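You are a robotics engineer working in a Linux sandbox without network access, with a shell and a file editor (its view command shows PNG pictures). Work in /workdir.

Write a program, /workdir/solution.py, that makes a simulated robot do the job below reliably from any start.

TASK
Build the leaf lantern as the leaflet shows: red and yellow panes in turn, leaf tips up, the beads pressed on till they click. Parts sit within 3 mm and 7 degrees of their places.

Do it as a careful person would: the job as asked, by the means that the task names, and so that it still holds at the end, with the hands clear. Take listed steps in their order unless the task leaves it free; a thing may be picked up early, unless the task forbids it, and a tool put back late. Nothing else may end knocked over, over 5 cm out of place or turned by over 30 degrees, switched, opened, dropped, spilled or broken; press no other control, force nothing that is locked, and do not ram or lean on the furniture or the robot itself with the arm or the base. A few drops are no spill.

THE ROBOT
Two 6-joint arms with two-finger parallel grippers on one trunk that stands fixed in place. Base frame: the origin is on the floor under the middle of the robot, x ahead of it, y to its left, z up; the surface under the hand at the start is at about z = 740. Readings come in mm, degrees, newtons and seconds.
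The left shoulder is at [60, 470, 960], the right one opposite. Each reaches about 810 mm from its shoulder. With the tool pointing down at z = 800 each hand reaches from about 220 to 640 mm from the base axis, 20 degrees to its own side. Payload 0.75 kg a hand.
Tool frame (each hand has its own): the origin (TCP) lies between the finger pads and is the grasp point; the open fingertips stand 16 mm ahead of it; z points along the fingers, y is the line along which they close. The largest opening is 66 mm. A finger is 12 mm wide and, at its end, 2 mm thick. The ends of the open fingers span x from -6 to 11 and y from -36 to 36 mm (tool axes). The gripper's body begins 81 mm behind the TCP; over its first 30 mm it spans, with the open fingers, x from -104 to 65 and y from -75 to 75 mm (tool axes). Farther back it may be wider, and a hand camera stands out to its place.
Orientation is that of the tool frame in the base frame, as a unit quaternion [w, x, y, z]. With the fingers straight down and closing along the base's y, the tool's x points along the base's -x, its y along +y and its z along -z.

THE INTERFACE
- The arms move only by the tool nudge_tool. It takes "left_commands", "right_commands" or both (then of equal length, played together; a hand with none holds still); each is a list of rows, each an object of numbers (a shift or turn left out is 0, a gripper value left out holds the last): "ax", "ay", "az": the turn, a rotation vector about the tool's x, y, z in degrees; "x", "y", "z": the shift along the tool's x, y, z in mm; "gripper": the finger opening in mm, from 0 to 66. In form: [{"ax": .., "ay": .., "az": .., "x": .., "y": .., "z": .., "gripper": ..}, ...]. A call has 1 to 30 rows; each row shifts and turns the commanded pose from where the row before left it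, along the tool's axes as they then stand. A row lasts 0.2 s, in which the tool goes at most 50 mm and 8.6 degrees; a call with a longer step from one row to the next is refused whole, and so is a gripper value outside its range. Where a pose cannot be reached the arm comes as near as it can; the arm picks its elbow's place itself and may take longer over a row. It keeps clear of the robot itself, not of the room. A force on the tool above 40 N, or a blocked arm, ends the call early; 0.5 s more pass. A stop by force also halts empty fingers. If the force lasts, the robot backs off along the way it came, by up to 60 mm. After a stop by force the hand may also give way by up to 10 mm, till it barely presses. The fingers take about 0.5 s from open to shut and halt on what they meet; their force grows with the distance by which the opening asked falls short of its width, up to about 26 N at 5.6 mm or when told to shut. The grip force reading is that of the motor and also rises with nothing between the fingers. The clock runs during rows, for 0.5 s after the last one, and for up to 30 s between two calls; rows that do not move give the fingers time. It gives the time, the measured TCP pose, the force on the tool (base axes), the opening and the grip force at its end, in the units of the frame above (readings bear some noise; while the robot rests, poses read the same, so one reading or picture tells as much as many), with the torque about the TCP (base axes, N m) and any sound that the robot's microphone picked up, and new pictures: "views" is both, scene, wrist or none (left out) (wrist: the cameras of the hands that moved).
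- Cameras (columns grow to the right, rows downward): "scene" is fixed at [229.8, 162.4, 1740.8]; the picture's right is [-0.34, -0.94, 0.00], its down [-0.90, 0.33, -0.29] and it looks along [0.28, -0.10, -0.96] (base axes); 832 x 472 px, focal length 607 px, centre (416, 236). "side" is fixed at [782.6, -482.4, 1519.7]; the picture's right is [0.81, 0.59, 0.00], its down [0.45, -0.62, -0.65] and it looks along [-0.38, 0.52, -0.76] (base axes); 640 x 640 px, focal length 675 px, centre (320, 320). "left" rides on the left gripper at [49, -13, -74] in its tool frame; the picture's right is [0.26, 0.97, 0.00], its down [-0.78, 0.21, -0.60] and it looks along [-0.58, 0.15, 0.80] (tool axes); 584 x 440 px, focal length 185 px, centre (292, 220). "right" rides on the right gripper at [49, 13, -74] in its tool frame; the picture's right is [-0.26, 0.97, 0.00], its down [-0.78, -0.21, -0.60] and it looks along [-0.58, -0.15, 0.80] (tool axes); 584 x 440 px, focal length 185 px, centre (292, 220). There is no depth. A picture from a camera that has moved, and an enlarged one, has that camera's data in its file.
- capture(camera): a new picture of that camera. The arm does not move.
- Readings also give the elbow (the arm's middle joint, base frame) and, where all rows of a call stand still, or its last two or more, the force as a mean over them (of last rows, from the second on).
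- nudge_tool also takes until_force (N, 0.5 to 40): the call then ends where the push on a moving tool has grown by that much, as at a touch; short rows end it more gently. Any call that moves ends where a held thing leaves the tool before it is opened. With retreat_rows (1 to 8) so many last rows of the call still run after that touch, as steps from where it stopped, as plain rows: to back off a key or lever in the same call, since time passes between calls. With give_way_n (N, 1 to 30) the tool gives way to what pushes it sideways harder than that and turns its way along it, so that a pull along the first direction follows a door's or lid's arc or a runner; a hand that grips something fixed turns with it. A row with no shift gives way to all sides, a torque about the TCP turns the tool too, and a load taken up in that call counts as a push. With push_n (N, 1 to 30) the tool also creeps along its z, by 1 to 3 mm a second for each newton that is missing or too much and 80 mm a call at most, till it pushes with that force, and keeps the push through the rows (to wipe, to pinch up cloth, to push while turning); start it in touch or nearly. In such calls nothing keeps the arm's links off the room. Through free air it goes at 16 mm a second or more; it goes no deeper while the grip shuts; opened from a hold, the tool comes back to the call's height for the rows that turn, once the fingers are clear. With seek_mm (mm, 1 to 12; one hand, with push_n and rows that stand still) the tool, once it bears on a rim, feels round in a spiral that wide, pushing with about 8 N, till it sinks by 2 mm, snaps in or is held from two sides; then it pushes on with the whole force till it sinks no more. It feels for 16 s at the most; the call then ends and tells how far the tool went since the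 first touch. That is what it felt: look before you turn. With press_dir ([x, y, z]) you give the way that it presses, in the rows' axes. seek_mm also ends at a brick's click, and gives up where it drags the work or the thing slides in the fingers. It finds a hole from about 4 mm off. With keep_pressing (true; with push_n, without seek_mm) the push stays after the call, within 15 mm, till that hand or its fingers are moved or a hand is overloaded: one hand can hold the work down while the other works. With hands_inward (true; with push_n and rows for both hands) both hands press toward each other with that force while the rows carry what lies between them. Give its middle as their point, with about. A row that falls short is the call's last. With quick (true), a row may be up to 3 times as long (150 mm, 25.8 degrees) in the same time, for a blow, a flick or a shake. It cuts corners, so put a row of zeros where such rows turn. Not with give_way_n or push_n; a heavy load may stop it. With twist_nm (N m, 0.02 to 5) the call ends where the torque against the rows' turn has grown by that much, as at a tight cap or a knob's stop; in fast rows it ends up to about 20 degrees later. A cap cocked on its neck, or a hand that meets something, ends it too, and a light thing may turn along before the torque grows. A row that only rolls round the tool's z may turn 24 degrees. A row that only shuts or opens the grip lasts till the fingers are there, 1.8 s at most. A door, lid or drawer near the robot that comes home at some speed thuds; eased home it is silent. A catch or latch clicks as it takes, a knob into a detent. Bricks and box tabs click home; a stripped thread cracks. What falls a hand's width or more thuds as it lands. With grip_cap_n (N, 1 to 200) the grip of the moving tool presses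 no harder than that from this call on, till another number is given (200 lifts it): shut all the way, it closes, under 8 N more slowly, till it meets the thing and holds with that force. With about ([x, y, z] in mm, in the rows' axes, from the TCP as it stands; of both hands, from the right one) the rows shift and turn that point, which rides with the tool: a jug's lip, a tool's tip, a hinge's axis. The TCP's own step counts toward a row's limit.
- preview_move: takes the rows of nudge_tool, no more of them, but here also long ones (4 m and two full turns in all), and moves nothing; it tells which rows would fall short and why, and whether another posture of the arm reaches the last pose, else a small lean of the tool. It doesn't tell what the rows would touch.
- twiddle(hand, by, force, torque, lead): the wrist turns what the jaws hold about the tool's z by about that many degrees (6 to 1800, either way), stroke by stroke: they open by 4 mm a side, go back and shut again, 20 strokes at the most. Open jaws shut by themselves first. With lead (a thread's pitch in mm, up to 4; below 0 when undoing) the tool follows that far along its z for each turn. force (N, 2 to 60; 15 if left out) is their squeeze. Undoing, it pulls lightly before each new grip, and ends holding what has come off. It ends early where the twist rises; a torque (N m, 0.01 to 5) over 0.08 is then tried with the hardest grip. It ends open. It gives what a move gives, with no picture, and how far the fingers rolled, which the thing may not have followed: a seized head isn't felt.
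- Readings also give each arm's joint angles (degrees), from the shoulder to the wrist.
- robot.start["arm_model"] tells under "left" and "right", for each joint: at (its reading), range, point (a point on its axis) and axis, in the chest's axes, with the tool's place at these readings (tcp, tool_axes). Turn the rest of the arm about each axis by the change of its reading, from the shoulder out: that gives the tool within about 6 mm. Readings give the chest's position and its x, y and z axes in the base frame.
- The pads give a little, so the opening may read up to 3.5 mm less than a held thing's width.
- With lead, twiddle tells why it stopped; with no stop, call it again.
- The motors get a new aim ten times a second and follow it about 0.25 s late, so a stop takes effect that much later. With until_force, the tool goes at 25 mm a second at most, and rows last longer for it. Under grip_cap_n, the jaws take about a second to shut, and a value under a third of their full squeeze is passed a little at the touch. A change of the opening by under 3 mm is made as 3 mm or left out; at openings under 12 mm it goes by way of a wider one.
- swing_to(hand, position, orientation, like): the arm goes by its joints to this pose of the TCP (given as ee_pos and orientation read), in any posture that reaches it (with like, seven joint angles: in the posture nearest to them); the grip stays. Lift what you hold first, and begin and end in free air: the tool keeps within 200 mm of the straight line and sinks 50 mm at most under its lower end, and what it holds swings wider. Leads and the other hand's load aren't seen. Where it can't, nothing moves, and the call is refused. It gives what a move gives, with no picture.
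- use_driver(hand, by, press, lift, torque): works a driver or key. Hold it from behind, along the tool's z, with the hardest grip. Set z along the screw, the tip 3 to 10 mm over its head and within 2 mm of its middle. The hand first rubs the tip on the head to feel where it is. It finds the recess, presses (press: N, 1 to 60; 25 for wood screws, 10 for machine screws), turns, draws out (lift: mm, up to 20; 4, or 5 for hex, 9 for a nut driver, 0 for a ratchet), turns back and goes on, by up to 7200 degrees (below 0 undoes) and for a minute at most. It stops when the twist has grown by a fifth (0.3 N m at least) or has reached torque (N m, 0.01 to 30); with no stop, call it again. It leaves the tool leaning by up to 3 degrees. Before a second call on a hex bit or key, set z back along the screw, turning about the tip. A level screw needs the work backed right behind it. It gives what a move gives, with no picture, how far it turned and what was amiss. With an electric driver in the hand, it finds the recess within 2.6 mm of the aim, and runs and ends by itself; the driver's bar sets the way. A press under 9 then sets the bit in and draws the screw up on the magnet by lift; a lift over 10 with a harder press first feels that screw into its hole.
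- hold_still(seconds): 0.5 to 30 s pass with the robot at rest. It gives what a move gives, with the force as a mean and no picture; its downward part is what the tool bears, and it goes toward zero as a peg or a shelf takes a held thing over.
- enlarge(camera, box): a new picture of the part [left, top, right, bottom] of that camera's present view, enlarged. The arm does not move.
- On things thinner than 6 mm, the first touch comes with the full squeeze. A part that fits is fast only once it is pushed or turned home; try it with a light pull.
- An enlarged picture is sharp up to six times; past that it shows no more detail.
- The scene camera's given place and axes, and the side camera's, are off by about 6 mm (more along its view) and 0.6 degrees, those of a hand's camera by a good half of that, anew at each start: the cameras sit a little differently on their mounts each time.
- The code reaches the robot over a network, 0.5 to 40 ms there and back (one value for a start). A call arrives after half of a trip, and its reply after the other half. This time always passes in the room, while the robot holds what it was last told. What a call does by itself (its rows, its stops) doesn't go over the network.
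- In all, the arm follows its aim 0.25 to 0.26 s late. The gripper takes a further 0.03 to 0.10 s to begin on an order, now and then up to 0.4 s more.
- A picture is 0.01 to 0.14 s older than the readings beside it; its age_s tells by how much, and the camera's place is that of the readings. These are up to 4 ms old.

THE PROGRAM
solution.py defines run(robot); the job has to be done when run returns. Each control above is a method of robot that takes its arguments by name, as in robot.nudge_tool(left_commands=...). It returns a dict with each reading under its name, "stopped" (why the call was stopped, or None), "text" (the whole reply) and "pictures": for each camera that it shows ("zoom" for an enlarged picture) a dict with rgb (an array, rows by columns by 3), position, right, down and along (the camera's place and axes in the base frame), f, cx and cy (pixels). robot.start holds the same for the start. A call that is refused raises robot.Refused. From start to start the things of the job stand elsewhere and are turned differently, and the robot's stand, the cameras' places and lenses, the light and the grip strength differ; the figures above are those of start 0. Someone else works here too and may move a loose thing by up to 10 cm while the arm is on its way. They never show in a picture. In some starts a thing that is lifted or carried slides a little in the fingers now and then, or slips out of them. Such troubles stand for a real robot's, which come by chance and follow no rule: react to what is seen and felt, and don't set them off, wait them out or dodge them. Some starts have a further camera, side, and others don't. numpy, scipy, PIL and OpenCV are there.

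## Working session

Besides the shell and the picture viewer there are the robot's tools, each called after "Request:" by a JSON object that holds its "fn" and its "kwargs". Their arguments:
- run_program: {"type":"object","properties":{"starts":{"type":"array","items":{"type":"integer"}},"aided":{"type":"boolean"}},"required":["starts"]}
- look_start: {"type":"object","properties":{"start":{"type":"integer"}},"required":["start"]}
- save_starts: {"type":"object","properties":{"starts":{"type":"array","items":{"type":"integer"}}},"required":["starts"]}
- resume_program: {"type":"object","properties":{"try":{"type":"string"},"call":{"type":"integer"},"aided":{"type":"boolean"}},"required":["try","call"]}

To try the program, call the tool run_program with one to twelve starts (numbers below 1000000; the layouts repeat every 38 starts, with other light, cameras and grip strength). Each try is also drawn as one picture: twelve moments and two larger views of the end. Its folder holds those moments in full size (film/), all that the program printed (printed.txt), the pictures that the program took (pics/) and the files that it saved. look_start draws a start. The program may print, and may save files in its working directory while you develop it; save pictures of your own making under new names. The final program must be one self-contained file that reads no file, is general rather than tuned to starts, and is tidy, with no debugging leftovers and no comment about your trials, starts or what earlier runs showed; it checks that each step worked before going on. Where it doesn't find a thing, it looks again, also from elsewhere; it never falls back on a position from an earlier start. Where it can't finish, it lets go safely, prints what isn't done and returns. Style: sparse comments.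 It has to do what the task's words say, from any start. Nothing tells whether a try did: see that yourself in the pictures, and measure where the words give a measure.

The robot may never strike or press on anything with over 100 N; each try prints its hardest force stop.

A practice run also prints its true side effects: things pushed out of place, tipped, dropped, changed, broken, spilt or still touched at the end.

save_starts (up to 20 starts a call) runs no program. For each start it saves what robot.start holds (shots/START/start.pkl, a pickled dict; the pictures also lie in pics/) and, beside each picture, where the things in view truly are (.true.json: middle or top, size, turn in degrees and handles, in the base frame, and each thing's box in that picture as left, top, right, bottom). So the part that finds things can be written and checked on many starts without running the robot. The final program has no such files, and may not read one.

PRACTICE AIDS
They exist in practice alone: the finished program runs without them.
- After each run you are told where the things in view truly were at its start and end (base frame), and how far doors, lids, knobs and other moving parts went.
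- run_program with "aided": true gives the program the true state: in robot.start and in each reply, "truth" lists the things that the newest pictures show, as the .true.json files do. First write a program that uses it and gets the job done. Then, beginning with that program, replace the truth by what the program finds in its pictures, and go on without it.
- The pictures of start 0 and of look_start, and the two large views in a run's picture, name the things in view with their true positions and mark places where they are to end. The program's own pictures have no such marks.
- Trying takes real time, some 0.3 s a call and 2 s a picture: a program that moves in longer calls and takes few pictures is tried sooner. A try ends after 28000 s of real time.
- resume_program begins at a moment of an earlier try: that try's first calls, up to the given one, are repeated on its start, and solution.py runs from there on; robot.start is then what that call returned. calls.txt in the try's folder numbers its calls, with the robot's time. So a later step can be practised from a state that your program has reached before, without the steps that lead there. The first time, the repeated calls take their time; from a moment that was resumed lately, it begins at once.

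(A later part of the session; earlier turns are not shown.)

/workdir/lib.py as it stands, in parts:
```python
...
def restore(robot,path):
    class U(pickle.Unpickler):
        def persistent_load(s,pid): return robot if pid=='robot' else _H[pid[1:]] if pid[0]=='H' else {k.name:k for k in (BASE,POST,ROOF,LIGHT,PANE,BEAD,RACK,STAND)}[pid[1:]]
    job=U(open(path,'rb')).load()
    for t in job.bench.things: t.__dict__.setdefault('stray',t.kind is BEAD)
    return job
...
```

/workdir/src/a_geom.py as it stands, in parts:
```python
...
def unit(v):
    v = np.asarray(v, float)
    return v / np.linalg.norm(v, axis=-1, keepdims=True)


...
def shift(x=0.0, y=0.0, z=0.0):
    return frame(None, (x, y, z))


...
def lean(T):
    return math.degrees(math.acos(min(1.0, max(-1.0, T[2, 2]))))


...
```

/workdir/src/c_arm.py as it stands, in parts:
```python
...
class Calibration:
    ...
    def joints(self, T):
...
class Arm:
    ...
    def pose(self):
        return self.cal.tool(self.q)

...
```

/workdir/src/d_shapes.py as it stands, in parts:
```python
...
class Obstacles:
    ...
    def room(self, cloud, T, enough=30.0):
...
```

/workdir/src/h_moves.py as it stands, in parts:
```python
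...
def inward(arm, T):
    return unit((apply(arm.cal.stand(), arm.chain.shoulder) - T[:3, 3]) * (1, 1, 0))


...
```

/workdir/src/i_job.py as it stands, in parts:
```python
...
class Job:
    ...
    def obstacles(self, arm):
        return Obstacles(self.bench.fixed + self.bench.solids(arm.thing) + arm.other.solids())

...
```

```bash
cd /workdir; cat src/c_arm.py
```

```text
# ---------------------------------------------------------------- arms

JOINTS = [0, 1, 3, 4, 5, 6]
SURFACE = 745.0


class Trouble(Exception):
    """A step that did not work as meant."""


class Defeat(Exception):
    """The job can't be finished."""


class Lost(Trouble):
    def __init__(self, thing, how):
        super().__init__("the %s %s" % (thing.kind.name, how))
        self.thing = thing


def angle_about(axis, a, b):
    return math.atan2(axis @ np.cross(a, b), a @ b - (a @ axis) * (b @ axis))


class Chain:
    """An arm's kinematics as its motors see it, in the base frame."""

    def __init__(self, model, chest):
        self.axes = unit(np.array(model["axis"])[JOINTS])
        self.points = np.array(model["point"])[JOINTS] + chest
        self.limits = np.array(model["range"])[JOINTS] * RAD
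        u, _, vt = np.linalg.svd(np.array(model["tool_axes"]).T)
        self.home = frame(u @ vt, np.array(model["tcp"]) + chest)
        self.home, self.axes, self.points = self.links(-np.array(model["at"])[JOINTS] * RAD)
        self.shoulder, self.elbow, self.wrist = self.points[[1, 2, 4]]
        self.wrist_in_tool = apply(inv(self.home), self.wrist)

    def links(self, q):
        """The tool's pose, and each joint's axis and point."""
        R, p = np.eye(3), np.zeros(3)
        axes, points = np.empty((6, 3)), np.empty((6, 3))
        for i in range(6):
            axes[i], points[i] = R @ self.axes[i], R @ self.points[i] + p
            R = R @ rot(self.axes[i] * q[i])
            p = points[i] - R @ self.points[i]
        return frame(R, p) @ self.home, axes, points

    def fk(self, q):
        return self.links(q)[0]

    def jacobian(self, q):
        T, axes, points = self.links(q)
        return T, np.r_[np.cross(axes, T[:3, 3] - points).T, axes.T]

    def load(self, q):
        """Roughly the torque of gravity on each joint."""
        T, axes, points = self.links(q)
        centres = [(points[1] + points[2]) / 2, (points[2] + points[4]) / 2, points[4], apply(T, (-10, 0, -110))]
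        carried = np.array([[0, 0, 0, 0], [1.5, 1, .5, 1], [0, 1, .5, 1], [0, 0, 0, 1], [0, 0, 0, 1], [0, 0, 0, 0]])
        lever = carried @ np.array(centres) - carried.sum(1)[:, None] * points
        return 0.00981 * (axes[:, 1] * lever[:, 0] - axes[:, 0] * lever[:, 1])

    def ik(self, T):
        """Joint angles with the elbow up and the wrist bent down; None out of reach."""
        a = self.axes
        goal = apply(T, self.wrist_in_tool) - self.shoulder
        upper, fore = self.elbow - self.shoulder, self.wrist - self.elbow
        cos = (goal @ goal - upper @ upper - fore @ fore) / (2 * math.sqrt((upper @ upper) * (fore @ fore)))
        if abs(cos) > 1:
            return None
        q = np.zeros(6)
        q[0] = angle_about(a[0], np.cross(a[1], EZ), goal)
        q[2] = math.acos(cos) - angle_about(a[2], upper, fore)
        q[1] = angle_about(a[1], upper + rot(a[2] * q[2]) @ fore, rot(-a[0] * q[0]) @ goal)
        rest = (rot(a[0] * q[0]) @ rot(a[1] * (q[1] + q[2]))).T @ T[:3, :3] @ self.home[:3, :3].T
        aim = rest @ a[5]
        q[4] = math.acos(np.clip(aim @ a[5], -1, 1))
        q[3] = angle_about(a[3], rot(a[4] * q[4]) @ a[5], aim)
        q[5] = angle_about(a[5], a[4], (rot(a[3] * q[3]) @ rot(a[4] * q[4])).T @ rest @ a[4])
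        return q


class Calibration:
    """Kalman filter from motor angles to the true pose over the mat.

    State: joint offsets 0:6, sag 6:12, stand 12:18, camera mount 18:24, link lengths 24:26, and joint
    offsets that hold only near the last picture 26:32.
    """

    LOCAL = 0.09 * RAD

    def __init__(self, chain, mount):
        self.chain, self.mount = chain, mount
        self.x = np.zeros(32)
        self.x[14] = -SURFACE
        spread = np.r_[np.array([1, 1, 1, 3, 3, 3]) * RAD, np.array([0, .1, .15, .5, .5, 0]) * RAD,
                       15, 15, 8, np.array([.1, .1, 1]) * RAD, 3, 3, 3, [.35 * RAD] * 3, 1, 1, [self.LOCAL] * 6]
        self.P = np.diag(spread ** 2)
        self.seen_at = np.zeros(6)

    def nearness(self, q):
        return math.exp(-np.linalg.norm(q - self.seen_at) / (25 * RAD))

    def offsets(self, q):
        return self.x[:6] + self.x[6:12] * self.chain.load(q) + self.x[26:] * self.nearness(q)

    def stand(self):
        return frame(rot(self.x[15:18]), self.x[12:15])

    def stretch(self, points):
        return unit(points[[2, 4]] - points[[1, 2]])

    def tool(self, q):
        T, _, points = self.chain.links(q + self.offsets(q))
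        T[:3, 3] += self.x[24:26] @ self.stretch(points)
        return self.stand() @ T

    def lens(self):
        return nudged(self.mount, self.x[18:24])

    def joints(self, T):
        T = inv(self.stand()) @ T
        true = self.chain.ik(T)
        if true is None:
            return None
        true = self.chain.ik(shift(*-self.x[24:26] @ self.stretch(self.chain.links(true)[2])) @ T)
        if true is None:
            return None
        return true - self.offsets(true - self.offsets(true - self.x[:6]))

    def expect(self, q):
        """The camera's pose at q, its derivative by the state, and its covariance."""
        fade = np.r_[np.ones(26), [self.nearness(q)] * 6]
        self.x *= fade
        self.P = self.P * np.outer(fade, fade) + np.diag((1 - fade ** 2) * self.LOCAL ** 2)
        self.seen_at = q.copy()
        tool, stand = self.tool(q), self.stand()
        T = tool @ self.lens()
        _, axes, points = self.chain.links(q + self.offsets(q))
        axes, points = axes @ stand[:3, :3].T, apply(stand, points)
        J = np.r_[np.cross(axes, T[:3, 3] - points).T, axes.T]
        H = np.zeros((6, 32))
        H[:, :6], H[:, 6:12], H[:, 26:] = J, J * self.chain.load(q), J
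        H[:, 12:18] = np.eye(6)
        H[:3, 15:18] = np.cross(np.eye(3), T[:3, 3] - stand[:3, 3]).T
        H[:3, 18:21] = H[3:, 21:24] = tool[:3, :3]
        H[:3, 24:26] = self.stretch(points).T
        return T, H, H @ self.P @ H.T + np.diag([.15 ** 2] * 3 + [(.05 * RAD) ** 2] * 3)

    def loosen(self, at, shifts, degrees):
        """Allow for the mat having slid, and turned about a point."""
        root = np.zeros((32, 3))
        root[12, 0] = root[13, 1] = shifts
        root[12:18, 2] = np.r_[np.cross(EZ, self.x[12:15] - at), EZ] * degrees * RAD
        self.P = self.P + root @ root.T

    def learn(self, q, seen, cov, gate=60):
        for _ in range(3):
            T, H, S = self.expect(q)
            e, S = gap(T, seen), S + cov
            if _ == 0:
                before, self.surprise = self.x.copy(), e @ np.linalg.solve(S, e)
                if self.surprise > gate:
                    return False
            K = np.linalg.solve(S, H @ self.P).T
            self.x = before + K @ (e + H @ (self.x - before))
        self.P = self.P - K @ H @ self.P
        self.P = (self.P + self.P.T) / 2
        return True


class Bands:
    """Kalman filter for how far a command has to lead each joint to move it one way.

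    State: four terms a joint 0:24 (a constant, its load, and its friction without and with load), and a shift
    of the whole command 24:27.
    """

    LOADS = np.array([1, 13, 6, 1.5, 1.5, 1])
    SPREAD = np.outer([.08, .3, .15, .08, .12, .08], [1, 1, .7, .7]).ravel() * RAD
    NOISE = np.array([.12, .15, .14, .3, .2, .3]) * RAD

    def __init__(self, chain):
        self.chain = chain
        self.x = np.r_[0, 0, .14, 0, -.15, -.45, .6, .5, .1, 0, .3, 0, 0, 0, .12, 0, -.05, 0, .24, 0, 0, 0, .14, 0, 0, 0, 0] * RAD
        self.P = np.diag(np.r_[self.SPREAD, 1, 1, 1] ** 2)

    def restart(self):
        self.x[24:], self.P = 0, block_diag(self.P[:24, :24], np.eye(3))

    def terms(self, q, way):
        load, way = self.chain.load(q) / self.LOADS, way * np.ones(6)
        own = np.c_[np.ones(6), load, way, way * np.abs(load)]
        return np.c_[(np.eye(6)[:, :, None] * own).reshape(6, 24), np.linalg.pinv(self.chain.jacobian(q)[1])[:, :3]]

    def lead(self, q, way):
        return self.terms(q, way) @ self.x

    def learn(self, q, way, lead, moved):
        H = self.terms(q, way)[moved]
        self.P += np.diag(np.r_[self.SPREAD * 0.03, 0.1, 0.1, 0.1] ** 2)
        S = H @ self.P @ H.T + np.diag(self.NOISE[moved] ** 2) + H[:, 24:] @ H[:, 24:].T / 16
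        gain, limit = np.linalg.solve(S, H @ self.P).T, 3 * np.sqrt(np.diag(S))
        self.x += gain @ np.clip(lead[moved] - H @ self.x, -limit, limit)
        self.P -= gain @ H @ self.P
        self.P = (self.P + self.P.T) / 2


class Ears:
    """Whether a click was heard lately, and how many beads are on, going by their clicks and pops."""

    def __init__(self):
        self.clicked, self.beads_on = False, 0

    def listen(self, reply):
        heard = " ".join(line for line in reply["text"].splitlines() if line.startswith("heard"))
        clicks = heard.count("snap") + heard.count("click")
        self.clicked |= clicks > 0
        self.beads_on = max(0, self.beads_on + clicks - heard.count("pop"))
        return reply


class Arm:
    """One arm. Poses are true poses over the mat; commands allow for each joint's dead band."""

    STIFFNESS = np.array([43, 265, 227, 100, 100, 10]) * 1000

    def __init__(self, robot, side, ears):
        self.robot, self.side, self.ears, self.other = robot, side, ears, None
        self.chain = Chain(robot.start["arm_model"][side], np.array(robot.start["chest position"]))
        self.read(robot.start)
        self.cal = Calibration(self.chain, inv(self.chain.fk(self.q)) @ View(robot.start["pictures"][side]).told)
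        self.command = self.q.copy()
        self.bands, self.hand = Bands(self.chain), Hand(side)
        self.opening = self.width
        self.locks, self.tone = 0, np.array([0, 0, 4.6])
        self.thing = self.hold = self.grasp = self.held_width = None
        self.parked = False

    def read(self, reply):
        w, x, y, z = reply[self.side + "_orientation"]
        self.q = np.array(reply[self.side + "_joint angles"])[JOINTS] * RAD
        self.refine(frame(Rotation.from_quat([x, y, z, w]).as_matrix(), reply[self.side + "_ee_pos"]), 0.04, 0.04)
        self.width = reply[self.side + "_gripper_width"]
        self.force = np.array(reply.get(self.side + "_mean force", reply[self.side + "_contact_force"]))

    def refine(self, told, turn_noise, joint_noise):
        T, J = self.chain.jacobian(self.q)
        w = 1 / np.r_[[0.06] * 3, [turn_noise * RAD] * 3]
        A = np.r_[J * w[:, None], np.eye(6) / (joint_noise * RAD)]
        self.q = self.q + np.linalg.lstsq(A, np.r_[gap(T, told) * w, np.zeros(6)], rcond=None)[0]

    def take_in(self, reply):
        self.read(reply)
        self.other.read(reply)
        self.ears.listen(reply)
        ODD(reply)  # dev
        return not reply["stopped"] and "out of reach" not in reply["text"]

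    @property
    def pose(self):
        return self.cal.tool(self.q)

    def held(self, slack):
        return self.grasp._replace(pose=inv(self.hold), slack=slack)

    def forearm(self, q):
        wrist, elbow = apply(self.cal.stand(), self.chain.links(q)[2][[4, 2]])
        along = unit(elbow - wrist)
        across = unit(np.cross(along, EZ))
        return frame(np.c_[across, np.cross(along, across), along], wrist)

    def solids(self, q=None):
        q = self.q if q is None else q
        return self.hand.solids(self.cal.tool(q), self.width) + [(FOREARM.solids[0], self.forearm(q))]

    def trunk(self):
        return [(solid, self.cal.stand()) for solid in TRUNK]

    def rest(self):
        """Tell the motors to stay where they are, which also makes their command known."""
        self.bands.restart()
        self.command = self.q + self.bands.lead(self.q, 0)
        T = self.chain.fk(self.command)
        x, y, z, w = Rotation.from_matrix(T[:3, :3]).as_quat()
        try:
            self.take_in(self.robot.swing_to(hand=self.side, position=T[:3, 3].tolist(), orientation=[w, x, y, z]))
        except self.robot.Refused:
            self.command = self.q.copy()

    def send(self, commands, pause=0, grip=None, **options):
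        """Play joint commands, one a row."""
        T, rows = self.chain.fk(self.command), []
        for self.command in commands:
            d = gap(T, self.chain.fk(self.command))
            n = int(max(np.linalg.norm(d[:3]) / 48, np.linalg.norm(d[3:]) / (8.3 * RAD))) + 1
            for _ in range(n):
                step = np.r_[d[:3] @ T[:3, :3], d[3:] @ T[:3, :3] / RAD] / n
                rows.append(dict(zip(("x", "y", "z", "ax", "ay", "az"), map(float, step))))
                T = nudged(T, d / n)
        rows += [{} for _ in range(pause)]
        if grip is not None:
            rows[0]["gripper"] = self.opening = float(grip)
        for i in range(0, len(rows), 30):
            if not self.take_in(self.robot.nudge_tool(**{self.side + "_commands": rows[i:i + 30]}, **options)):
                self.rest()
                return False
        return True

    def follow(self, path, free=True, **options):
        """Go through joint angles, leading each joint by its dead band; in free air, learn those bands."""
        commands, anchor, way, run = [], self.q.copy(), np.zeros(6), np.zeros(6)
        for q in path:
            moves = np.abs(q - anchor) > 0.04 * RAD
            run = np.where(moves & (np.sign(q - anchor) != way), 0, run) + moves * np.abs(q - anchor)
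            way, anchor = np.where(moves, np.sign(q - anchor), way), np.where(moves, q, anchor)
            commands.append(anchor + self.bands.lead(q, way))
        q0, c0 = self.q.copy(), self.command.copy()  # dev
        done = self.send(commands, **options)
        MOVES.append((self.side, free, len(path), options.get('pause', 0), q0, c0, anchor, way, run, commands[-1], self.q.copy(), self.chain.load(anchor), self.jacobian(self.pose[:3, 3]), self.robot.n))  # dev
        if done and free and np.linalg.norm(gap(self.chain.fk(anchor), self.chain.fk(self.q))[:3]) > 18:
            P('  SHORT', gap(self.chain.fk(anchor), self.chain.fk(self.q)) / DEG)  # dev
            self.rest()
            return False
        if done and free:
            strayed = (way == 0) & (np.abs(self.q - anchor) > 0.4 * RAD)
            way = np.where(strayed, np.sign(self.q - anchor), way)
            self.bands.learn(anchor, way, self.command - self.q, strayed | (run > 0.15 * RAD))
        return done

    def reachable(self, T, bend=17, wrist=13):
        q = self.cal.joints(T)
        if q is None or q[2] < bend * RAD or q[4] < wrist * RAD:
            return None
        room = np.minimum(q - self.chain.limits[:, 0], self.chain.limits[:, 1] - q)
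        return q if room.min() > (bend / 8) ** 2 * RAD else None

    @staticmethod
    def fractions(rows):
        n = int(rows * 1.25 + 1.5)
        speed = np.minimum(1, np.minimum(np.arange(n) + 1, n - np.arange(n) - 0.5) / max(1, min(3, n / 3)))
        return np.cumsum(speed) / speed.sum()

    def straight(self, A, B, step=25):
        """Joint angles along a straight line; None if it leaves the arm's reach."""
        d = gap(A, B)
        rows = max(np.linalg.norm(d[:3]) / step, np.linalg.norm(d[3:]) / (5 * RAD))
        path = [self.reachable(nudged(A, d * s), 6, 4) for s in np.r_[0, self.fractions(rows)]]
        if all(q is not None for q in path) and np.abs(np.diff(path, axis=0)).max() < 40 * RAD:
            return path[1:]

    def curved(self, a, b):
        """Joint angles evenly from a to b."""
        along = [self.chain.fk(a + (b - a) * s) for s in np.linspace(0, 1, 6)]
        d = np.array([gap(A, B) for A, B in zip(along, along[1:])])
        rows = max(np.linalg.norm(d[:, :3], axis=1).sum() / 36, np.linalg.norm(d[:, 3:], axis=1).sum() / (7 * RAD),
                   np.abs(b - a).max() / (9 * RAD))
        return [a + (b - a) * s for s in self.fractions(rows)]

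    def line(self, T, step=25, **options):
        path = self.straight(self.pose, T, step)
        if path is None:
            raise Trouble("no straight way for the %s arm" % self.side)
        return self.follow(path, **options)

    def jacobian(self, point):
        _, axes, points = self.chain.links(self.q + self.cal.offsets(self.q))
        return np.r_[np.cross(axes, apply(inv(self.cal.stand()), point) - points).T, axes.T]

    def settle(self, T, tip=(0, 0, 0), tol=(0.6, 1.5, 0.8), tries=9):
        """Bring the tool's point tip to where pose T has it; tol is level and upright mm, and degrees."""
        weight = 1 / np.r_[tol[0], tol[0], tol[1], [tol[2] * RAD] * 3]
        at, boost = shift(*tip), 1
        for n in range(tries + 1):
            now = self.pose @ at
            e = gap(now, T @ at) * weight
            off = max(np.linalg.norm(e[:2]), abs(e[2]), np.linalg.norm(e[3:]))
            if off < 1 + 0.08 * n or n == tries:
                return off
            J = self.jacobian(now[:3, 3]) * weight[:, None]
            best = None
            for used in map(np.array, itertools.product((False, True), repeat=6)):
                dq, A = np.zeros(6), J[:, used]
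                dq[used] = np.linalg.solve(A.T @ A + np.eye(used.sum()) / (3 * RAD) ** 2, A.T @ e)
                cost = np.sum((J @ dq - e) ** 2) + np.sum((A * 0.05 * RAD) ** 2) + 0.01 * used.sum()
                if best is None or cost < best[0]:
                    best = cost, dq
            before = self.q
            self.follow([before + best[1] * boost], pause=1)
            boost = min(boost + 0.7, 3) if np.linalg.norm(J @ (self.q - before)) < 0.3 * off else 1

    def descend(self, T, tip):
        """A short way down to T in which the shoulder doesn't rise, as it would then give way at the least touch."""
        path = self.straight(self.pose, T, 4)
        if path is None:
            raise Trouble("no straight way for the %s arm" % self.side)
        J = self.jacobian(apply(self.pose, tip)) / np.r_[1, 1, 1, [5 * RAD] * 3][:, None]
        trade = np.insert(np.linalg.lstsq(np.delete(J, 1, 1), -J[:, 1], rcond=None)[0], 1, 1)
        return self.follow([q + trade * max(0, self.q[1] - q[1]) for q in path], free=False, pause=1)

    def press(self, q, point, force, aside):
        """From the joint angles q, bear down on a point with a force through their springs, aiming so far aside."""
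        J = self.jacobian(point)[:3]
        give = J.T / self.STIFFNESS[:, None]
        goal = q + give @ (np.linalg.solve(J @ give, aside) - force * EZ) + self.bands.lead(q, np.r_[0, 0.6, 0, 0, 0, 0])
        return self.send([(self.command + goal) / 2, goal], pause=2)

    def grip(self, opening, **options):
        self.send([], pause=2, grip=opening, **options)
        return self.width

    def picture(self, pic):
        view = View(pic)
        self.refine(view.told @ inv(self.cal.mount), 0.01, 0.5)
        view.q, view.T = self.q, self.pose @ self.cal.lens()
        view.mask(self.hand.seen_solids(self.pose, self.width + (1 if self.thing else 0)))
        return view

    def capture(self):
        """A picture; a second one after a pause if the first is at odds with the readings."""
        for first in (True, False):
            view = self.picture(self.ears.listen(self.robot.capture(camera=self.side))["pictures"][self.side])
            view.balance(self.tone)
            view.locked, self.tone = self.true_up(view), view.tone
            if not first or view.locked is not False:
                break
            self.send([], pause=2)
        view.T = self.pose @ self.cal.lens()
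        return view

    def enlarge(self, view, pts, margin=8):
        """An enlarged picture of these points, or None if view doesn't hold them or that gains little."""
        px = view.project(pts[view.local(pts)[:, 2] > 5])
        if not len(px):
            return None
        low = np.maximum(px.min(0) - margin, 0).astype(int)
        high = np.minimum(px.max(0) + margin, view.size - 1).astype(int) + 1
        if (high - low).min() < 12 or ((high - low) / view.size).max() > 0.7:
            return None
        reply = self.ears.listen(self.robot.enlarge(camera=self.side, box=np.r_[low, high].tolist()))
        zoom = self.picture(reply["pictures"]["zoom"])
        px = np.stack(np.meshgrid(*np.linspace(10, zoom.size - 10, 30).T), -1)
        same = view.colours(view.project(apply(view.T, zoom.rays(px))))
        zoom.tone = view.tone + np.median(tones(zoom.colours(px)) - tones(same), (0, 1))
        return zoom

    def true_up(self, view):
        """Learn from the mat's grid in a picture where the arm truly is. None if it isn't seen, False if it is at odds."""
        self.cal.loosen(self.pose[:3, 3], 0.03, 0.005)
        guess, _, S = self.cal.expect(view.q)
        spread = np.sqrt(np.diag(S))
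        sure = spread[:3].max() < 1.5 and spread[3:].max() < 0.6 * RAD
        for lost in (False, True)[not sure:]:
            found = grid_pose(view, guess, lost)
            if found is not None and self.cal.learn(view.q, *found):
                self.locks += 1
                return True
        if found is None or not sure:
            return None
        slid = copy.deepcopy(self.cal)
        slid.loosen(guess[:3, 3], 10, 1.5)
        P('  mat?', gap(guess, found[0]) / DEG, self.cal.surprise)  # dev
        if not slid.learn(view.q, *found, gate=25):
            return False
        self.other.cal.x[12:18] += slid.x[12:18] - self.cal.x[12:18]
        self.other.cal.loosen(guess[:3, 3], 0.5, 0.15)
        P('  MAT SLID', (slid.x[12:18] - self.cal.x[12:18]) / DEG)  # dev
        self.cal = slid
        return True


def pointing(p, yaw=0.0, tilt=0.0):
    """The tool at p, fingers down, then tilted so that they point toward the heading yaw."""
    return upright(p, yaw) @ frame(np.diag([-1.0, 1, -1])) @ turn(EY, -tilt)
```

```bash
cd /workdir; cat src/g_plan.py; cat t34.py
```

```text
# ---------------------------------------------------------------- planning

# A grasp's pose is the tool's in the thing's frame; slant is how far from level the fingers may close, as a sine;
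# deeper is how much farther they go unless the ground stops them; slack is how much less room than usual will do.
Grasp = collections.namedtuple("Grasp", "name pose width opening cost slant deeper slack", defaults=[0, 0])
# The fitting: how high over its place the part meets its seat and is clear of it; the cost of letting it slide home so far.
Handling = collections.namedtuple("Handling", "grasps turns entry clear drops lift hands")
Step = collections.namedtuple("Step", "verb arm grasp T")
STAND_OFF, ROOMY, TRANSFER = 45.0, 16.0, 5.0


def grasps(points, yaws, tilts, width, opening, pad, cost=0.0, slant=0.2):
    return [Grasp((p, yaw, tilt, pad), pointing(p, yaw, tilt) @ shift(-pad[0], 0, -pad[1]), width, opening,
                  cost + 0.2 * i + abs(tilt) / 90, slant) for i, p in enumerate(points) for yaw in yaws for tilt in tilts]


def pinches(levels, yaws, tilts, width, opening, depth, cost, deeper=0.0):
    """Grasps on a lying thing in which the lowest corner of the fingertips goes just so far past its middle."""
    return [grasp._replace(deeper=deeper) for tilt in tilts for side in (1, -1) for grasp in grasps(
        [(0, 0, z) for z in levels], yaws, [side * tilt], width, opening,
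        (2, 16 - (depth - 5 * abs(math.cos(tilt * RAD))) / math.sin(tilt * RAD)), cost, 0.8)]


def turns(count):
    return np.array([turn(EZ, 360 * k / count) for k in range(count)])


PIN_FREE = PIN_TOP - POST_TOP - ROOF_THICK
TILTS = (0, 15, 30, 42, 52, 62)
HANDLING = {
    LIGHT: Handling(grasps([(0, 0, 13)], [0], TILTS[:5], 38, 54, (3, 12)), turns(24), RECESS, RECESS + 5, {0: 0}, 15, False),
    POST: Handling(grasps([(0, 0, 85), (0, 0, 60), (0, 0, 32)], [30, 90], TILTS + (-25, 90, -90), 16, 32, (1.5, 5)),
                   turns(3), TENON, TENON + 5, {0: 0}, 20, True),
    PANE: Handling(grasps([(0, 0, 76), (0, 13, 78), (0, -14, 74), (0, -16, 40), (0, -16, 20)], [90], TILTS + (-25, 72, 90), 3, 18, (2, 8))
                   + grasps([(0, 0, 77), (0, 0, 45), (0, 0, 22)], [0], TILTS + (90, -90), PANE_WIDE, 66, (2, 10), 1.0),
                   turns(2), POST_TOP - TENON, PIN_TOP - TENON + 5, {d: d / 20 for d in range(0, 49, 8)}, 20, True),
    ROOF: Handling(grasps([(0, 0, 26.5)], [0, 15, 30, 45], TILTS[:5], 26, 46, (2, 7)),
                   turns(6), PIN_TOP - POST_TOP, PIN_TOP - POST_TOP + 6, {0: 0}, 15, False),
    BEAD: Handling(grasps([(0, 0, BEAD_HIGH / 2)], [0], range(-165, 181, 15), 15.6, 29, (2.5, 12.5)),
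                   turns(24), PIN_FREE, PIN_FREE + 5, {0: 0, 2: 2, 4: 2.2}, 15, False),
}
# More grasps for things that have fallen over: with the very tips, and on posts also across their corners.
GLEANING = {
    POST: pinches((57, 85, 30), [0, 60], (45, 60, 90, 115, 135), 17.5, 27, 5.5, 5)
    + pinches((57, 85, 30), [30, 90], (45, 60, 90, 115, 135), 16, 22, 2.5, 4),
    PANE: pinches((36, 52, 20, 68, 8, 80), [0], (50, 70, 90, 110, 130), PANE_WIDE, 62, 0.4, 8, 3)
    + grasps([(0, -19, z) for z in (20, 44, 68)], [90], (30, 60, 90, 120, 150), 3, 12, (2, 11), 1, 0.9),
}
# A bead is pressed with the tips of the shut fingers, or else gripped.
PRESSING = [poke for tilt in TILTS[:4] for poke in grasps([(0, 0, BEAD_HIGH)], [0], [tilt], 0, 0, (6 if tilt else 2, 16))]
PRESSING += grasps([(0, 0, BEAD_HIGH / 2 + 1.5)], [0], TILTS[:5], 15.6, 29, (2.5, 12.5), 1.0)


def strain(q):
    """How ill a posture suits fine work."""
    q = np.degrees(q)
    return 2.5 * soft(q[2], 55, 15) ** 2 + 1.5 * soft(q[4], 45, 12) ** 2 + abs(q[3]) / 150 + abs(q[5]) / 300


def awkward(tool):
    """A cost for slanted fingers, more so with the camera on their upper side."""
    return 1.2 * abs(tool[2, 0]) ** 2 + 2.5 * max(tool[2, 0], 0) + 8 * abs(tool[2, 1])


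def wrist_within(arm, tools, reach=597):
    wrists = tools[..., :3, :3] @ arm.chain.wrist_in_tool + tools[..., :3, 3]
    return np.linalg.norm(wrists - apply(arm.cal.stand(), arm.chain.shoulder), axis=-1) < reach


def postures(arm, grasp, kind, T, rise):
    """The thing's like-looking poses at T that the arm reaches with this grasp, also that much higher; best first."""
    poses, found, margins = T @ HANDLING[kind].turns, [], (17 - 3 * grasp.slack, 13 - 2 * grasp.slack)
    tools = poses @ grasp.pose
    fine = (tools[:, 2, 2] < -0.4 + grasp.slack / 10) & (np.abs(tools[:, 2, 1]) < grasp.slant)
    fine &= wrist_within(arm, raised(tools, rise), 602 + 2 * grasp.slack)
    for pose, tool in zip(poses[fine], tools[fine]):
        low, high = arm.reachable(tool, *margins), arm.reachable(raised(tool, rise), *margins)
        if low is not None and high is not None and arm.reachable(tool @ shift(z=-STAND_OFF), 8, 6) is not None:
            found.append((max(strain(low), strain(high)) + awkward(tool), pose))
    return sorted(found, key=lambda f: f[0])


def tightness(arm, grasp, tool, rise, obstacles):
    """A cost for little room round the hand as it opens, backs off or rises; None if there is none."""
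    least = 6.0
    for opening, T in ([(grasp.opening, tool @ shift(z=-d)) for d in (0, 15, 30, STAND_OFF)]
                       + [(grasp.width, raised(tool, z)) for z in (0, 12, rise)]):
        least = obstacles.room(arm.hand.cloud(opening), T, least)
        if least < 1 - 0.7 * grasp.slack:
            return None
    return (6 - least) / 4


def taking(arm, grasp, kind, T, obstacles, lift):
    """The best way to take up or set down a thing at T with this grasp: its cost and the thing's pose."""
    best = None
    for cost, pose in postures(arm, grasp, kind, T, lift):
        if best is None or cost + 0.4 < best[0]:
            tight = tightness(arm, grasp, pose @ grasp.pose, lift, obstacles)
            if tight is not None and (best is None or cost + tight < best[0]):
                best = cost + tight, pose
    return best


def seating(arm, grasp, kind, pose, obstacles, limit=99.0):
    """The cost, if under the limit, of fitting a part in this very pose, and how far it is to slide home."""
    best, handling = None, HANDLING[kind]
    for drop, cost in handling.drops.items():
        if cost + 0.4 < limit:
            tight = tightness(arm, grasp, raised(pose @ grasp.pose, drop), handling.clear - drop, obstacles)
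            if tight is not None and cost + tight < limit:
                limit = cost + tight
                best = limit, drop
    return best


def fitting(arm, grasp, kind, T, obstacles):
    """The best way to fit a part at T with this grasp: its cost and the part's pose."""
    best = None
    for cost, pose in postures(arm, grasp, kind, T, HANDLING[kind].clear):
        if kind is BEAD and (best is None or cost < best[0]):
            cost += 3 * hidden((pose @ grasp.pose @ arm.cal.lens())[:3, 3], apply(pose, ring(12, 6)), obstacles.placed, 2).mean()
        seat = seating(arm, grasp, kind, pose, obstacles, (best[0] if best else 99) - cost)
        if seat:
            best = cost + seat[0], pose
    return best and (best[0] + grasp.cost, best[1])


def handing(giver, held, taker, grasp, kind):
    """The best meeting of two hands on a thing: its cost, the giver's pose, and the thing's as the taker sees it."""
    best, sign = None, 1 if giver.side == "left" else -1
    hand = Obstacles(giver.hand.solids(np.eye(4), held.opening))
    for twist in HANDLING[kind].turns:
        across = inv(held.pose) @ twist @ grasp.pose
        room = hand.room(taker.hand.cloud(grasp.opening), across, 24)
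        if room < 12 or hand.room(taker.hand.cloud(grasp.opening), across @ shift(z=-25), 24) < 12:
            continue
        tools = np.array([pointing((x, sign * 10, 250), -sign * yaw, tilt)
                          for x in (330, 400) for yaw in (20, 50, 80) for tilt in (0, 25, 50)])
        for tool in tools[wrist_within(giver, tools, 585) & wrist_within(taker, tools @ across, 585)]:
            qs = giver.reachable(tool), taker.reachable(tool @ across), taker.reachable(tool @ across @ shift(z=-STAND_OFF))
            if all(q is not None for q in qs) and (tool @ across)[2, 2] < -0.2:
                cost = (strain(qs[0]) + strain(qs[1])) / 2 + (24 - room) / 6
                if best is None or cost < best[0]:
                    best = cost, tool, tool @ inv(held.pose) @ twist
    return best


def clearings(bench, thing, rim, pitch):
    """Spots all over the mat, and how far each is from the other things."""
    xs, ys = (np.arange(a + rim, b - rim, pitch) for a, b in zip(bench.low, bench.high))
    spots = np.array([(x, y, 6) for x in xs for y in ys])
    return spots, np.min([solid.distance(apply(inv(T), spots)) for solid, T in bench.solids(thing)], 0)


def rests(bench, arms, thing):
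    """Poses in which a thing can be set down on a free part of the mat, to be taken anew."""
    spots, free = clearings(bench, thing, 30 + thing.kind.radius, 10.0)
    free -= thing.kind.radius
    far = [np.linalg.norm(spots - apply(arm.cal.stand(), arm.chain.shoulder), axis=1) for arm in arms]
    for distance in (np.maximum(*far), *far):
        for spot in spots[free > 15][np.argsort((np.maximum(distance, 430) - 2 * np.minimum(free, 65))[free > 15])[:1]]:
            yield shift(*spot[:2])
            if thing.kind is BEAD:
                yield from (upright((*spot[:2], 7.8), yaw) @ ON_SIDE @ shift(z=-BEAD_HIGH / 2) for yaw in ALL_ROUND)


def route(bench, arms, things, goal, failures, slack):
    """The cheapest steps that bring one of the things to the goal, by way of the other hand or the mat if need be.

    things gives for each the cost of choosing it; steps that have failed cost more.
    """
    kind = next(iter(things)).kind
    handling = HANDLING[kind]
    holder = next((arm for arm in arms if arm.thing in things), None)
    options = handling.grasps + GLEANING.get(kind, []) * (not holder and any(t.stray for t in things))
    holds = [(arm, i) for arm in arms for i in range(len(options))]
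    options = [grasp._replace(slack=slack) for grasp in options] + ([holder.held(slack + 1)] if holder else [])
    around = functools.cache(lambda thing: Obstacles(bench.fixed + bench.solids(thing)))
    seated = Obstacles(bench.fixed + bench.solids(*[t for t in things if t.sunk or holder]))
    spots = functools.cache(lambda thing: list(rests(bench, arms, thing)))
    fits = functools.cache(lambda arm, i: fitting(arm, options[i], kind, goal, seated))
    least = min([fits(arm, i)[0] for arm, i in holds if i < len(handling.grasps) and fits(arm, i)], default=None)
    if least is None:
        return None
    queue, count, done = [], itertools.count(), set()

    def rest_of(state):
        hold = state[1:] if isinstance(state[1], Arm) else None
        return 0 if state[1] == "goal" else least if not hold else min((fits(*hold) or [99])[0], least + TRANSFER)

    def push(cost, state, steps, work=None):
        if state not in done:
            heapq.heappush(queue, (cost + rest_of(state), next(count), cost, state, steps, work))

    @functools.cache
    def on_bench(verb, thing, spot, arm, i):
        T, sunk = (thing.T, thing.sunk) if spot is None else (spots(thing)[spot], 0)
        found = taking(arm, options[i], kind, T, around(thing), handling.lift + sunk)
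        return found and (found[0], [Step(verb, arm, options[i], found[1])])

    def hand_over(arm, i, j):
        found = handing(arm, options[i], arm.other, options[j], kind)
        return found and (found[0], [Step("offer", arm, options[i], found[1]), Step("take", arm.other, options[j], found[2])])

    def fit_in(arm, i):
        return fits(arm, i) and (fits(arm, i)[0], [Step("fit", arm, options[i], fits(arm, i)[1])])

    for thing in [holder.thing] if holder else things:
        push(0 if holder else things[thing], (thing, holder, len(options) - 1) if holder else (thing, None), [])
    while queue:
        _, _, cost, state, steps, work = heapq.heappop(queue)
        if state in done or cost > 4 * TRANSFER + 20 + things[state[0]]:
            continue
        if work:
            found = work()
            if found:
                shunned = sum(2 * failures[step.verb, step.arm, step.grasp.name] ** 2 for step in found[1])
                push(cost + found[0] + shunned, state, steps + found[1])
            continue
        done.add(state)
        thing, where = state[:2]
        if where == "goal":
            return thing, steps, cost
        if not isinstance(where, Arm):
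            for arm, i in holds:
                if thing.stray or i < len(handling.grasps):
                    push(cost, (thing, arm, i), steps, functools.partial(on_bench, "take", thing, where, arm, i))
            continue
        arm, i = state[1:]
        push(cost, (thing, "goal"), steps, functools.partial(fit_in, arm, i))
        if handling.hands:
            for j in range(len(handling.grasps)):
                push(cost + TRANSFER, (thing, arm.other, j), steps, functools.partial(hand_over, arm, i, j))
        else:
            for spot in range(len(spots(thing))):
                push(cost + TRANSFER, (thing, spot), steps, functools.partial(on_bench, "rest", thing, spot, arm, i))


def best_route(*problem):
    """A route with the usual room, or with less where that saves much."""
    best = None
    for slack in (0, 1, 2):
        if best is None or len(best[1]) > 4:
            found = route(*problem, slack)
            if found and (best is None or found[2] + 4 * slack < best[2]):
                best = found[0], found[1], found[2] + 4 * slack
    return best
import glob,re,sys
import numpy as np
def arr(s): return np.array([float(x) for x in re.search(r'\[([^\]]*)\]',s).group(1).split()])
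rows=[]
for f in sorted(glob.glob('runs/02[5-9]*/log.txt')+glob.glob('runs/03*/log.txt')):
    cur=None; hold=np.zeros(6)
    for l in open(f):
        if l.startswith('  grip'): hold=np.zeros(6); cur=None
        m=re.match(r"bead (\d) from .*\[\('fit', '(.)', \(\(0, 0, 7.9\), 0, (-?\d+)\)",l)
        if m: cur=dict(f=f[5:16],slot=m.group(1),arm=m.group(2),tilt=int(m.group(3)),probes=[],lan=[],lock=[],hold=None); rows.append(cur)
        elif re.match(r'(bead|click|post|pane|roof|tea)',l): cur=None
        if l.startswith('  hold bead'): hold=hold+arr(l)
        if cur is not None:
            if l.startswith('  lantern'): cur['lan'].append(arr(l)); cur['lock'].append(l.split()[-1][0])
            if l.startswith('  probe'):
                cur['probes'].append(arr(l))
                if cur['hold'] is None: cur['hold']=hold.copy()
np.set_printoptions(precision=1,suppress=True,linewidth=200)
for t in sorted({r['tilt'] for r in rows}):
    R=[r for r in rows if r['tilt']==t and r['probes']]
    if not R: continue
    H=np.array([r['hold'] for r in R]); print('tilt',t,'n',len(R),'attempts',np.bincount([len(r['probes']) for r in R])[1:],'hold x,z,ay mean',H[:,[0,2,4]].mean(0),'sd',H[:,[0,2,4]].std(0))
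    for r in R:
        if len(r['probes'])>1: print('   ',r['f'],r['slot'],r['arm'],''.join(r['lock'][:3]),'hold',r['hold'][[0,2,4]],'z',np.array([p[2] for p in r['probes']]))
```

```bash
cd /workdir; cat > t50.py <<'E'
from lib import *
job=restore(None,'runs/036_start171/ck_1145.pkl')
a=job.arms[1]
print(np.degrees(a.q), np.degrees(a.chain.limits).T)
print(a.pose.round(2), lean(a.pose))
obs=job.obstacles(a)
for name,way in [('up',EZ),('back',-a.pose[:3,2])]+[(k,unit(EZ+k*inward(a,a.pose))) for k in (.4,1,2.5)]:
    print(name)
    for far in range(0,50,6):
        end=shift(*way*far)@a.pose
        q=a.cal.joints(end)
        print('  ',far,round(room(a,end,obs,a.width),1),None if q is None else np.degrees(q).round(1))
E
python3 t50.py; head -30 lib.py; grep -E '^bead|^  hover|^  probe' runs/036_start171/log.txt | head -60 | cut -c1-220
```

```text
[ 57.84  42.98  73.07  19.58   5.29 -23.02] [[-175. -104.    2. -175. -105. -175.]
 [ 175.   70.  178.  175.  126.  175.]]
[[ -0.24  -0.87   0.43 410.36]
 [ -0.46   0.49   0.74 125.21]
 [ -0.86  -0.03  -0.52 152.18]
 [  0.     0.     0.     1.  ]] 121.08545912920653
up
   0 3.2 [ 57.8  43.   73.1  19.7   5.3 -23.1]
   6 9.2 [ 57.8  42.4  72.9  17.2   6.  -20.6]
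   12 15.2 [ 57.8  41.9  72.6  15.2   6.8 -18.7]
   18 17.0 [ 57.8  41.4  72.4  13.7   7.5 -17.1]
   24 17.0 [ 57.8  40.8  72.1  12.4   8.3 -15.8]
   30 17.0 [ 57.8  40.3  71.8  11.3   9.1 -14.7]
   36 17.0 [ 57.8  39.9  71.5  10.3   9.9 -13.7]
   42 17.0 [ 57.8  39.4  71.1   9.6  10.7 -12.9]
   48 17.0 [ 57.8  38.9  70.7   8.9  11.6 -12.2]
back
   0 3.2 [ 57.8  43.   73.1  19.7   5.3 -23.1]
   6 6.4 [ 57.8  41.7  74.8  21.9   4.8 -25.4]
   12 10.7 [ 57.8  40.5  76.5  24.5   4.4 -28. ]
   18 12.8 [ 57.8  39.3  78.2  27.4   4.  -30.9]
   24 15.3 [ 57.7  38.1  79.8  30.7   3.7 -34.2]
   30 17.0 [ 57.7  36.9  81.4  34.4   3.3 -37.9]
   36 17.0 [ 57.7  35.7  82.9  38.5   3.1 -42. ]
   42 17.0 [ 57.7  34.5  84.4  43.    2.8 -46.5]
   48 17.0 [ 57.6  33.3  85.9  47.9   2.6 -51.4]
0.4
   0 3.2 [ 57.8  43.   73.1  19.7   5.3 -23.1]
   6 8.8 [ 57.8  42.   73.7  18.6   5.6 -22. ]
   12 14.3 [ 57.8  41.1  74.3  17.6   5.9 -21. ]
   18 17.0 [ 57.8  40.2  74.9  16.6   6.3 -20.1]
   24 17.0 [ 57.8  39.3  75.4  15.7   6.6 -19.1]
   30 17.0 [ 57.8  38.4  75.9  14.9   7.  -18.3]
   36 17.0 [ 57.8  37.5  76.4  14.1   7.4 -17.5]
   42 17.0 [ 57.8  36.6  76.9  13.3   7.8 -16.8]
   48 17.0 [ 57.8  35.7  77.3  12.7   8.2 -16.1]
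1
   0 3.2 [ 57.8  43.   73.1  19.7   5.3 -23.1]
   6 7.4 [ 57.8  41.8  74.5  20.5   5.1 -24. ]
   12 11.7 [ 57.8  40.6  75.8  21.3   4.9 -24.7]
   18 16.3 [ 57.8  39.4  77.2  22.    4.8 -25.5]
   24 17.0 [ 57.8  38.3  78.4  22.6   4.7 -26.1]
   30 17.0 [ 57.8  37.1  79.7  23.1   4.6 -26.6]
   36 17.0 [ 57.8  36.   80.9  23.6   4.6 -27. ]
   42 17.0 [ 57.8  34.8  82.1  23.8   4.5 -27.3]
   48 17.0 [ 57.8  33.7  83.2  24.    4.5 -27.5]
2.5
   0 3.2 [ 57.8  43.   73.1  19.7   5.3 -23.1]
   6 6.4 [ 57.8  41.7  75.   22.7   4.6 -26.1]
   12 9.0 [ 57.8  40.5  76.9  26.4   4.1 -29.9]
   18 10.4 [ 57.8  39.3  78.7  31.2   3.5 -34.6]
   24 12.4 [ 57.8  38.1  80.5  37.3   3.  -40.7]
   30 13.7 [ 57.8  36.9  82.3  45.2   2.6 -48.7]
   36 15.8 [ 57.8  35.7  84.   55.3   2.2 -58.8]
   42 17.0 [ 57.8  34.6  85.6  67.8   2.  -71.3]
   48 17.0 [ 57.8  33.4  87.3  82.1   1.9 -85.6]
import glob as _g, pickle, time, sys
for _f in sorted(_g.glob('/workdir/src/[a-y]_*.py')): exec(compile(open(_f).read(),_f,'exec'))
np.set_printoptions(precision=2, suppress=True, linewidth=190)
import json
from PIL import Image
def loadpic(path):
    d=json.load(open(path[:-4]+'.json')); d['rgb']=np.array(Image.open(path).convert('RGB')); return d

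import os
TIMES={}
class Counted:
    """dev wrapper: counts calls, keeps last truth"""
    def __init__(s,robot,n=0):
        s._r=robot; s.n=n; s.start=robot.start; s.Refused=robot.Refused; s.truth={}
    def __getattr__(s,k):
        f=getattr(s._r,k)
        def g(**kw):
            s.n+=1
            t=time.time(); r=f(**kw); x=TIMES.setdefault(k[:3],[0,0]); x[0]+=1; x[1]+=time.time()-t
            if isinstance(r,dict) and r.get('truth'): s.last_truth=r['truth']
            return r
        return g
_out=None
def P(*a):
    global _out
    if _out is None: _out=open('log.txt','w')
    print(*a,file=_out,flush=True)
DEG=np.r_[1,1,1,RAD,RAD,RAD]
import io
class _Pk(pickle.Pickler):
  hover [-0.06  0.3   6.27 -0.09  0.12  0.02] 0.68
  probe [-0.61  1.22 -0.78  0.23  0.31 -0.  ] [-5.1  4.5  3.9]
  hover [ 1.8  -1.43 18.02 -0.35 -0.52  0.05] 5.11
  probe [ 3.17 -2.91 13.09 -0.59 -0.74  0.09] [-2.   1.9 10.5]
  hover [ 0.84 -0.17 17.36 -0.45  0.17  0.15] 1.97
  probe [ 0.28  1.55  4.07  0.14 -0.04  0.15] [ 0.2 -1.5  2. ]
  hover [ 0.29  0.07 16.29 -0.01  0.22  0.05] 1.07
  probe [ 5.02 -1.01 12.65 -0.44 -0.93 -0.02] [ 0.2 -0.5 12.6]
  hover [-0.   -0.09 13.97 -0.24  0.24  0.13] 0.86
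  probe [-0.56  0.43  3.99 -0.27 -0.11  0.24] [0.5 0.2 1.3]
  hover [ 0.17 -0.39 14.59 -0.05  0.3  -0.42] 0.95
  probe [ 3.06 -3.63 12.09 -0.82 -0.64 -0.13] [ 4.1 -3.5 12.5]
  hover [ 0.44 -0.05 15.17  0.06  0.34  0.12] 0.98
  probe [0.62 0.72 5.48 0.05 0.09 0.15] [ 1.2 -0.9  1. ]
  hover [ 0.33 -0.01 14.18 -0.34 -0.05 -0.1 ] 0.73
  probe [ 0.48  0.43  3.56 -0.3  -0.09 -0.11] [ 1.9 -0.8  2.3]
  hover [ 0.57  0.09 14.96 -0.04 -0.07 -0.33] 1.27
  probe [ 1.23  0.55  2.66  0.05 -0.03 -0.02] [ 0.2 -1.4  0.5]
  hover [-0.15 -0.41 16.01 -0.25 -0.02  0.01] 0.97
  probe [ 0.78 -0.07  3.92  0.01 -0.15  0.02] [ 1.1 -1.4  0.8]
  hover [-0.52  0.29 92.89  0.64  0.49  0.35] 1.32
  probe [-0.74 -1.23 79.65 -0.11  0.39 -0.07] [2.  0.7 1.6]
  hover [-0.26  0.27 91.99  0.24  0.14 -0.29] 0.85
  probe [ 1.93 -0.46 84.08  0.05 -0.27  0.16] [ 7.1 -4.3  0.4]
  hover [-0.35 -0.52 93.36 -0.12 -0.18  0.03] 1.38
  probe [ 0.8   0.74 80.39  0.13 -0.01  0.11] [0.4 0.3 0.8]
  hover [ 0.23  0.05 92.49  0.21  0.05  0.17] 0.53
  probe [ 0.42  1.1  81.7  -0.01  0.21  0.18] [ 0.9 -0.7  1.8]
  hover [-0.1   0.53 92.72 -0.22  0.09 -0.28] 1.19
  probe [ 1.07 -0.23 83.53  0.09  0.2  -0.29] [ 4.3  9.3 -0.5]
  hover [-0.21  0.29 93.36  0.07 -0.56 -0.07] 0.82
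  probe [ 1.7   1.13 89.7   0.56 -0.69  0.02] [-2.6 -2.1  6. ]
  hover [ 0.42  0.09 93.56 -0.16 -0.12 -0.08] 0.95
  probe [ 0.88  0.15 82.36 -0.03 -0.02  0.2 ] [1.1 0.6 0.9]
  hover [-0.15 -0.31 19.05 -0.34  0.41 -0.21] 0.88
  probe [ 0.01  0.52  5.22  0.07 -0.03 -0.22] [ 7.7 -7.  -0.6]
bead 5 from [354.18 -96.84  -0.  ] 2.9 [('take', 'l', ((0, 0, 7.9), 0, 30, (2.5, 12.5)), 0), ('fit', 'l', ((0, 0, 7.9), 0, 30, (2.5, 12.5)), 0)]
bead 5 from [354.19 -96.49   0.  ] 3.0 [('take', 'l', ((0, 0, 7.9), 0, 30, (2.5, 12.5)), 0), ('fit', 'l', ((0, 0, 7.9), 0, 30, (2.5, 12.5)), 0)]
bead 5 from [353.25 -95.91  13.24] 1.7 [('fit', 'l', ((0, 0, 7.9), 0, 30, (2.5, 12.5)), 1)]
  hover [ 0.17  0.34 12.81 -0.15 -0.22  0.1 ] 0.84
  probe [ 0.67 -0.36  2.74 -0.06  0.01 -0.03] [ 0.1 -0.1  2.6]
bead 4 from [594.06 -72.92  -0.  ] 2.8 [('take', 'r', ((0, 0, 7.9), 0, 30, (2.5, 12.5)), 0), ('fit', 'r', ((0, 0, 7.9), 0, 30, (2.5, 12.5)), 0)]
bead 4 from [594.33 -72.65   0.  ] 2.8 [('take', 'r', ((0, 0, 7.9), 0, 30, (2.5, 12.5)), 0), ('fit', 'r', ((0, 0, 7.9), 0, 30, (2.5, 12.5)), 0)]
bead 4 from [595.57 -71.61  14.22] 1.5 [('fit', 'r', ((0, 0, 7.9), 0, 30, (2.5, 12.5)), 1)]
  hover [ 0.2   0.16 11.68  0.21  0.26  0.2 ] 0.56
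  probe [0.9  0.75 1.47 0.14 0.06 0.17] [0.6 0.  3.9]
bead 0 from [ 500.29 -170.72   -0.  ] 7.6 [('take', 'r', ((0, 0, 7.9), 0, 0, (2.5, 12.5)), 0), ('rest', 'r', ((0, 0, 7.9), 0, 0, (2.5, 12.5)), 0), ('take', 'l', ((0, 0, 7.9), 0, 15, (2.5, 12.5)), 0), ('fit', 'l', ((0, 0,
bead 0 from [ 500.28 -170.65    0.  ] 7.6 [('take', 'r', ((0, 0, 7.9), 0, 0, (2.5, 12.5)), 0), ('rest', 'r', ((0, 0, 7.9), 0, 0, (2.5, 12.5)), 0), ('take', 'l', ((0, 0, 7.9), 0, 15, (2.5, 12.5)), 0), ('fit', 'l', ((0, 0,
bead 0 from [ 499.24 -171.84   14.77] 7.2 [('rest', 'r', ((0, 0, 7.9), 0, 0, (2.5, 12.5)), 1), ('take', 'l', ((0, 0, 7.9), 0, 15, (2.5, 12.5)), 0), ('fit', 'l', ((0, 0, 7.9), 0, 15, (2.5, 12.5)), 0)]
bead 0 from [321.73  10.19   0.  ] 1.8 [('take', 'l', ((0, 0, 7.9), 0, 15, (2.5, 12.5)), 0), ('fit', 'l', ((0, 0, 7.9), 0, 15, (2.5, 12.5)), 0)]
bead 0 from [322.86  10.41   0.  ] 1.8 [('take', 'l', ((0, 0, 7.9), 0, 15, (2.5, 12.5)), 0), ('fit', 'l', ((0, 0, 7.9), 0, 15, (2.5, 12.5)), 0)]
bead 0 from [322.52  10.49  13.03] 0.9 [('fit', 'l', ((0, 0, 7.9), 0, 15, (2.5, 12.5)), 1)]
  hover [ 0.52 -0.37 12.14 -0.07 -0.22  0.18] 1.42
  probe [ 0.06  0.33  3.   -0.14  0.02  0.03] [ 1.4 -0.3  1.9]
bead 3 from [ 494.37 -252.55   -0.  ] 3.3 [('take', 'r', ((0, 0, 7.9), 0, 30, (2.5, 12.5)), 0), ('fit', 'r', ((0, 0, 7.9), 0, 30, (2.5, 12.5)), 0)]
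bead 3 from [ 494.23 -252.13    0.  ] 3.3 [('take', 'r', ((0, 0, 7.9), 0, 30, (2.5, 12.5)), 0), ('fit', 'r', ((0, 0, 7.9), 0, 30, (2.5, 12.5)), 0)]
bead 3 from [ 495.65 -251.68   16.16] 1.8 [('fit', 'r', ((0, 0, 7.9), 0, 30, (2.5, 12.5)), 1)]
  hover [-0.06  0.35 11.91 -0.1   0.24 -0.04] 0.78
  probe [ 0.82  0.39  2.73 -0.02 -0.05 -0.13] [-0.6  0.   5. ]
bead 1 from [ 424.25 -224.84    0.  ] 6.7 [('take', 'r', ((0, 0, 7.9), 0, 0, (2.5, 12.5)), 0), ('rest', 'r', ((0, 0, 7.9), 0, 0, (2.5, 12.5)), 0), ('take', 'l', ((0, 0, 7.9), 0, 0, (2.5, 12.5)), 0), ('fit', 'l', ((0, 0, 
```

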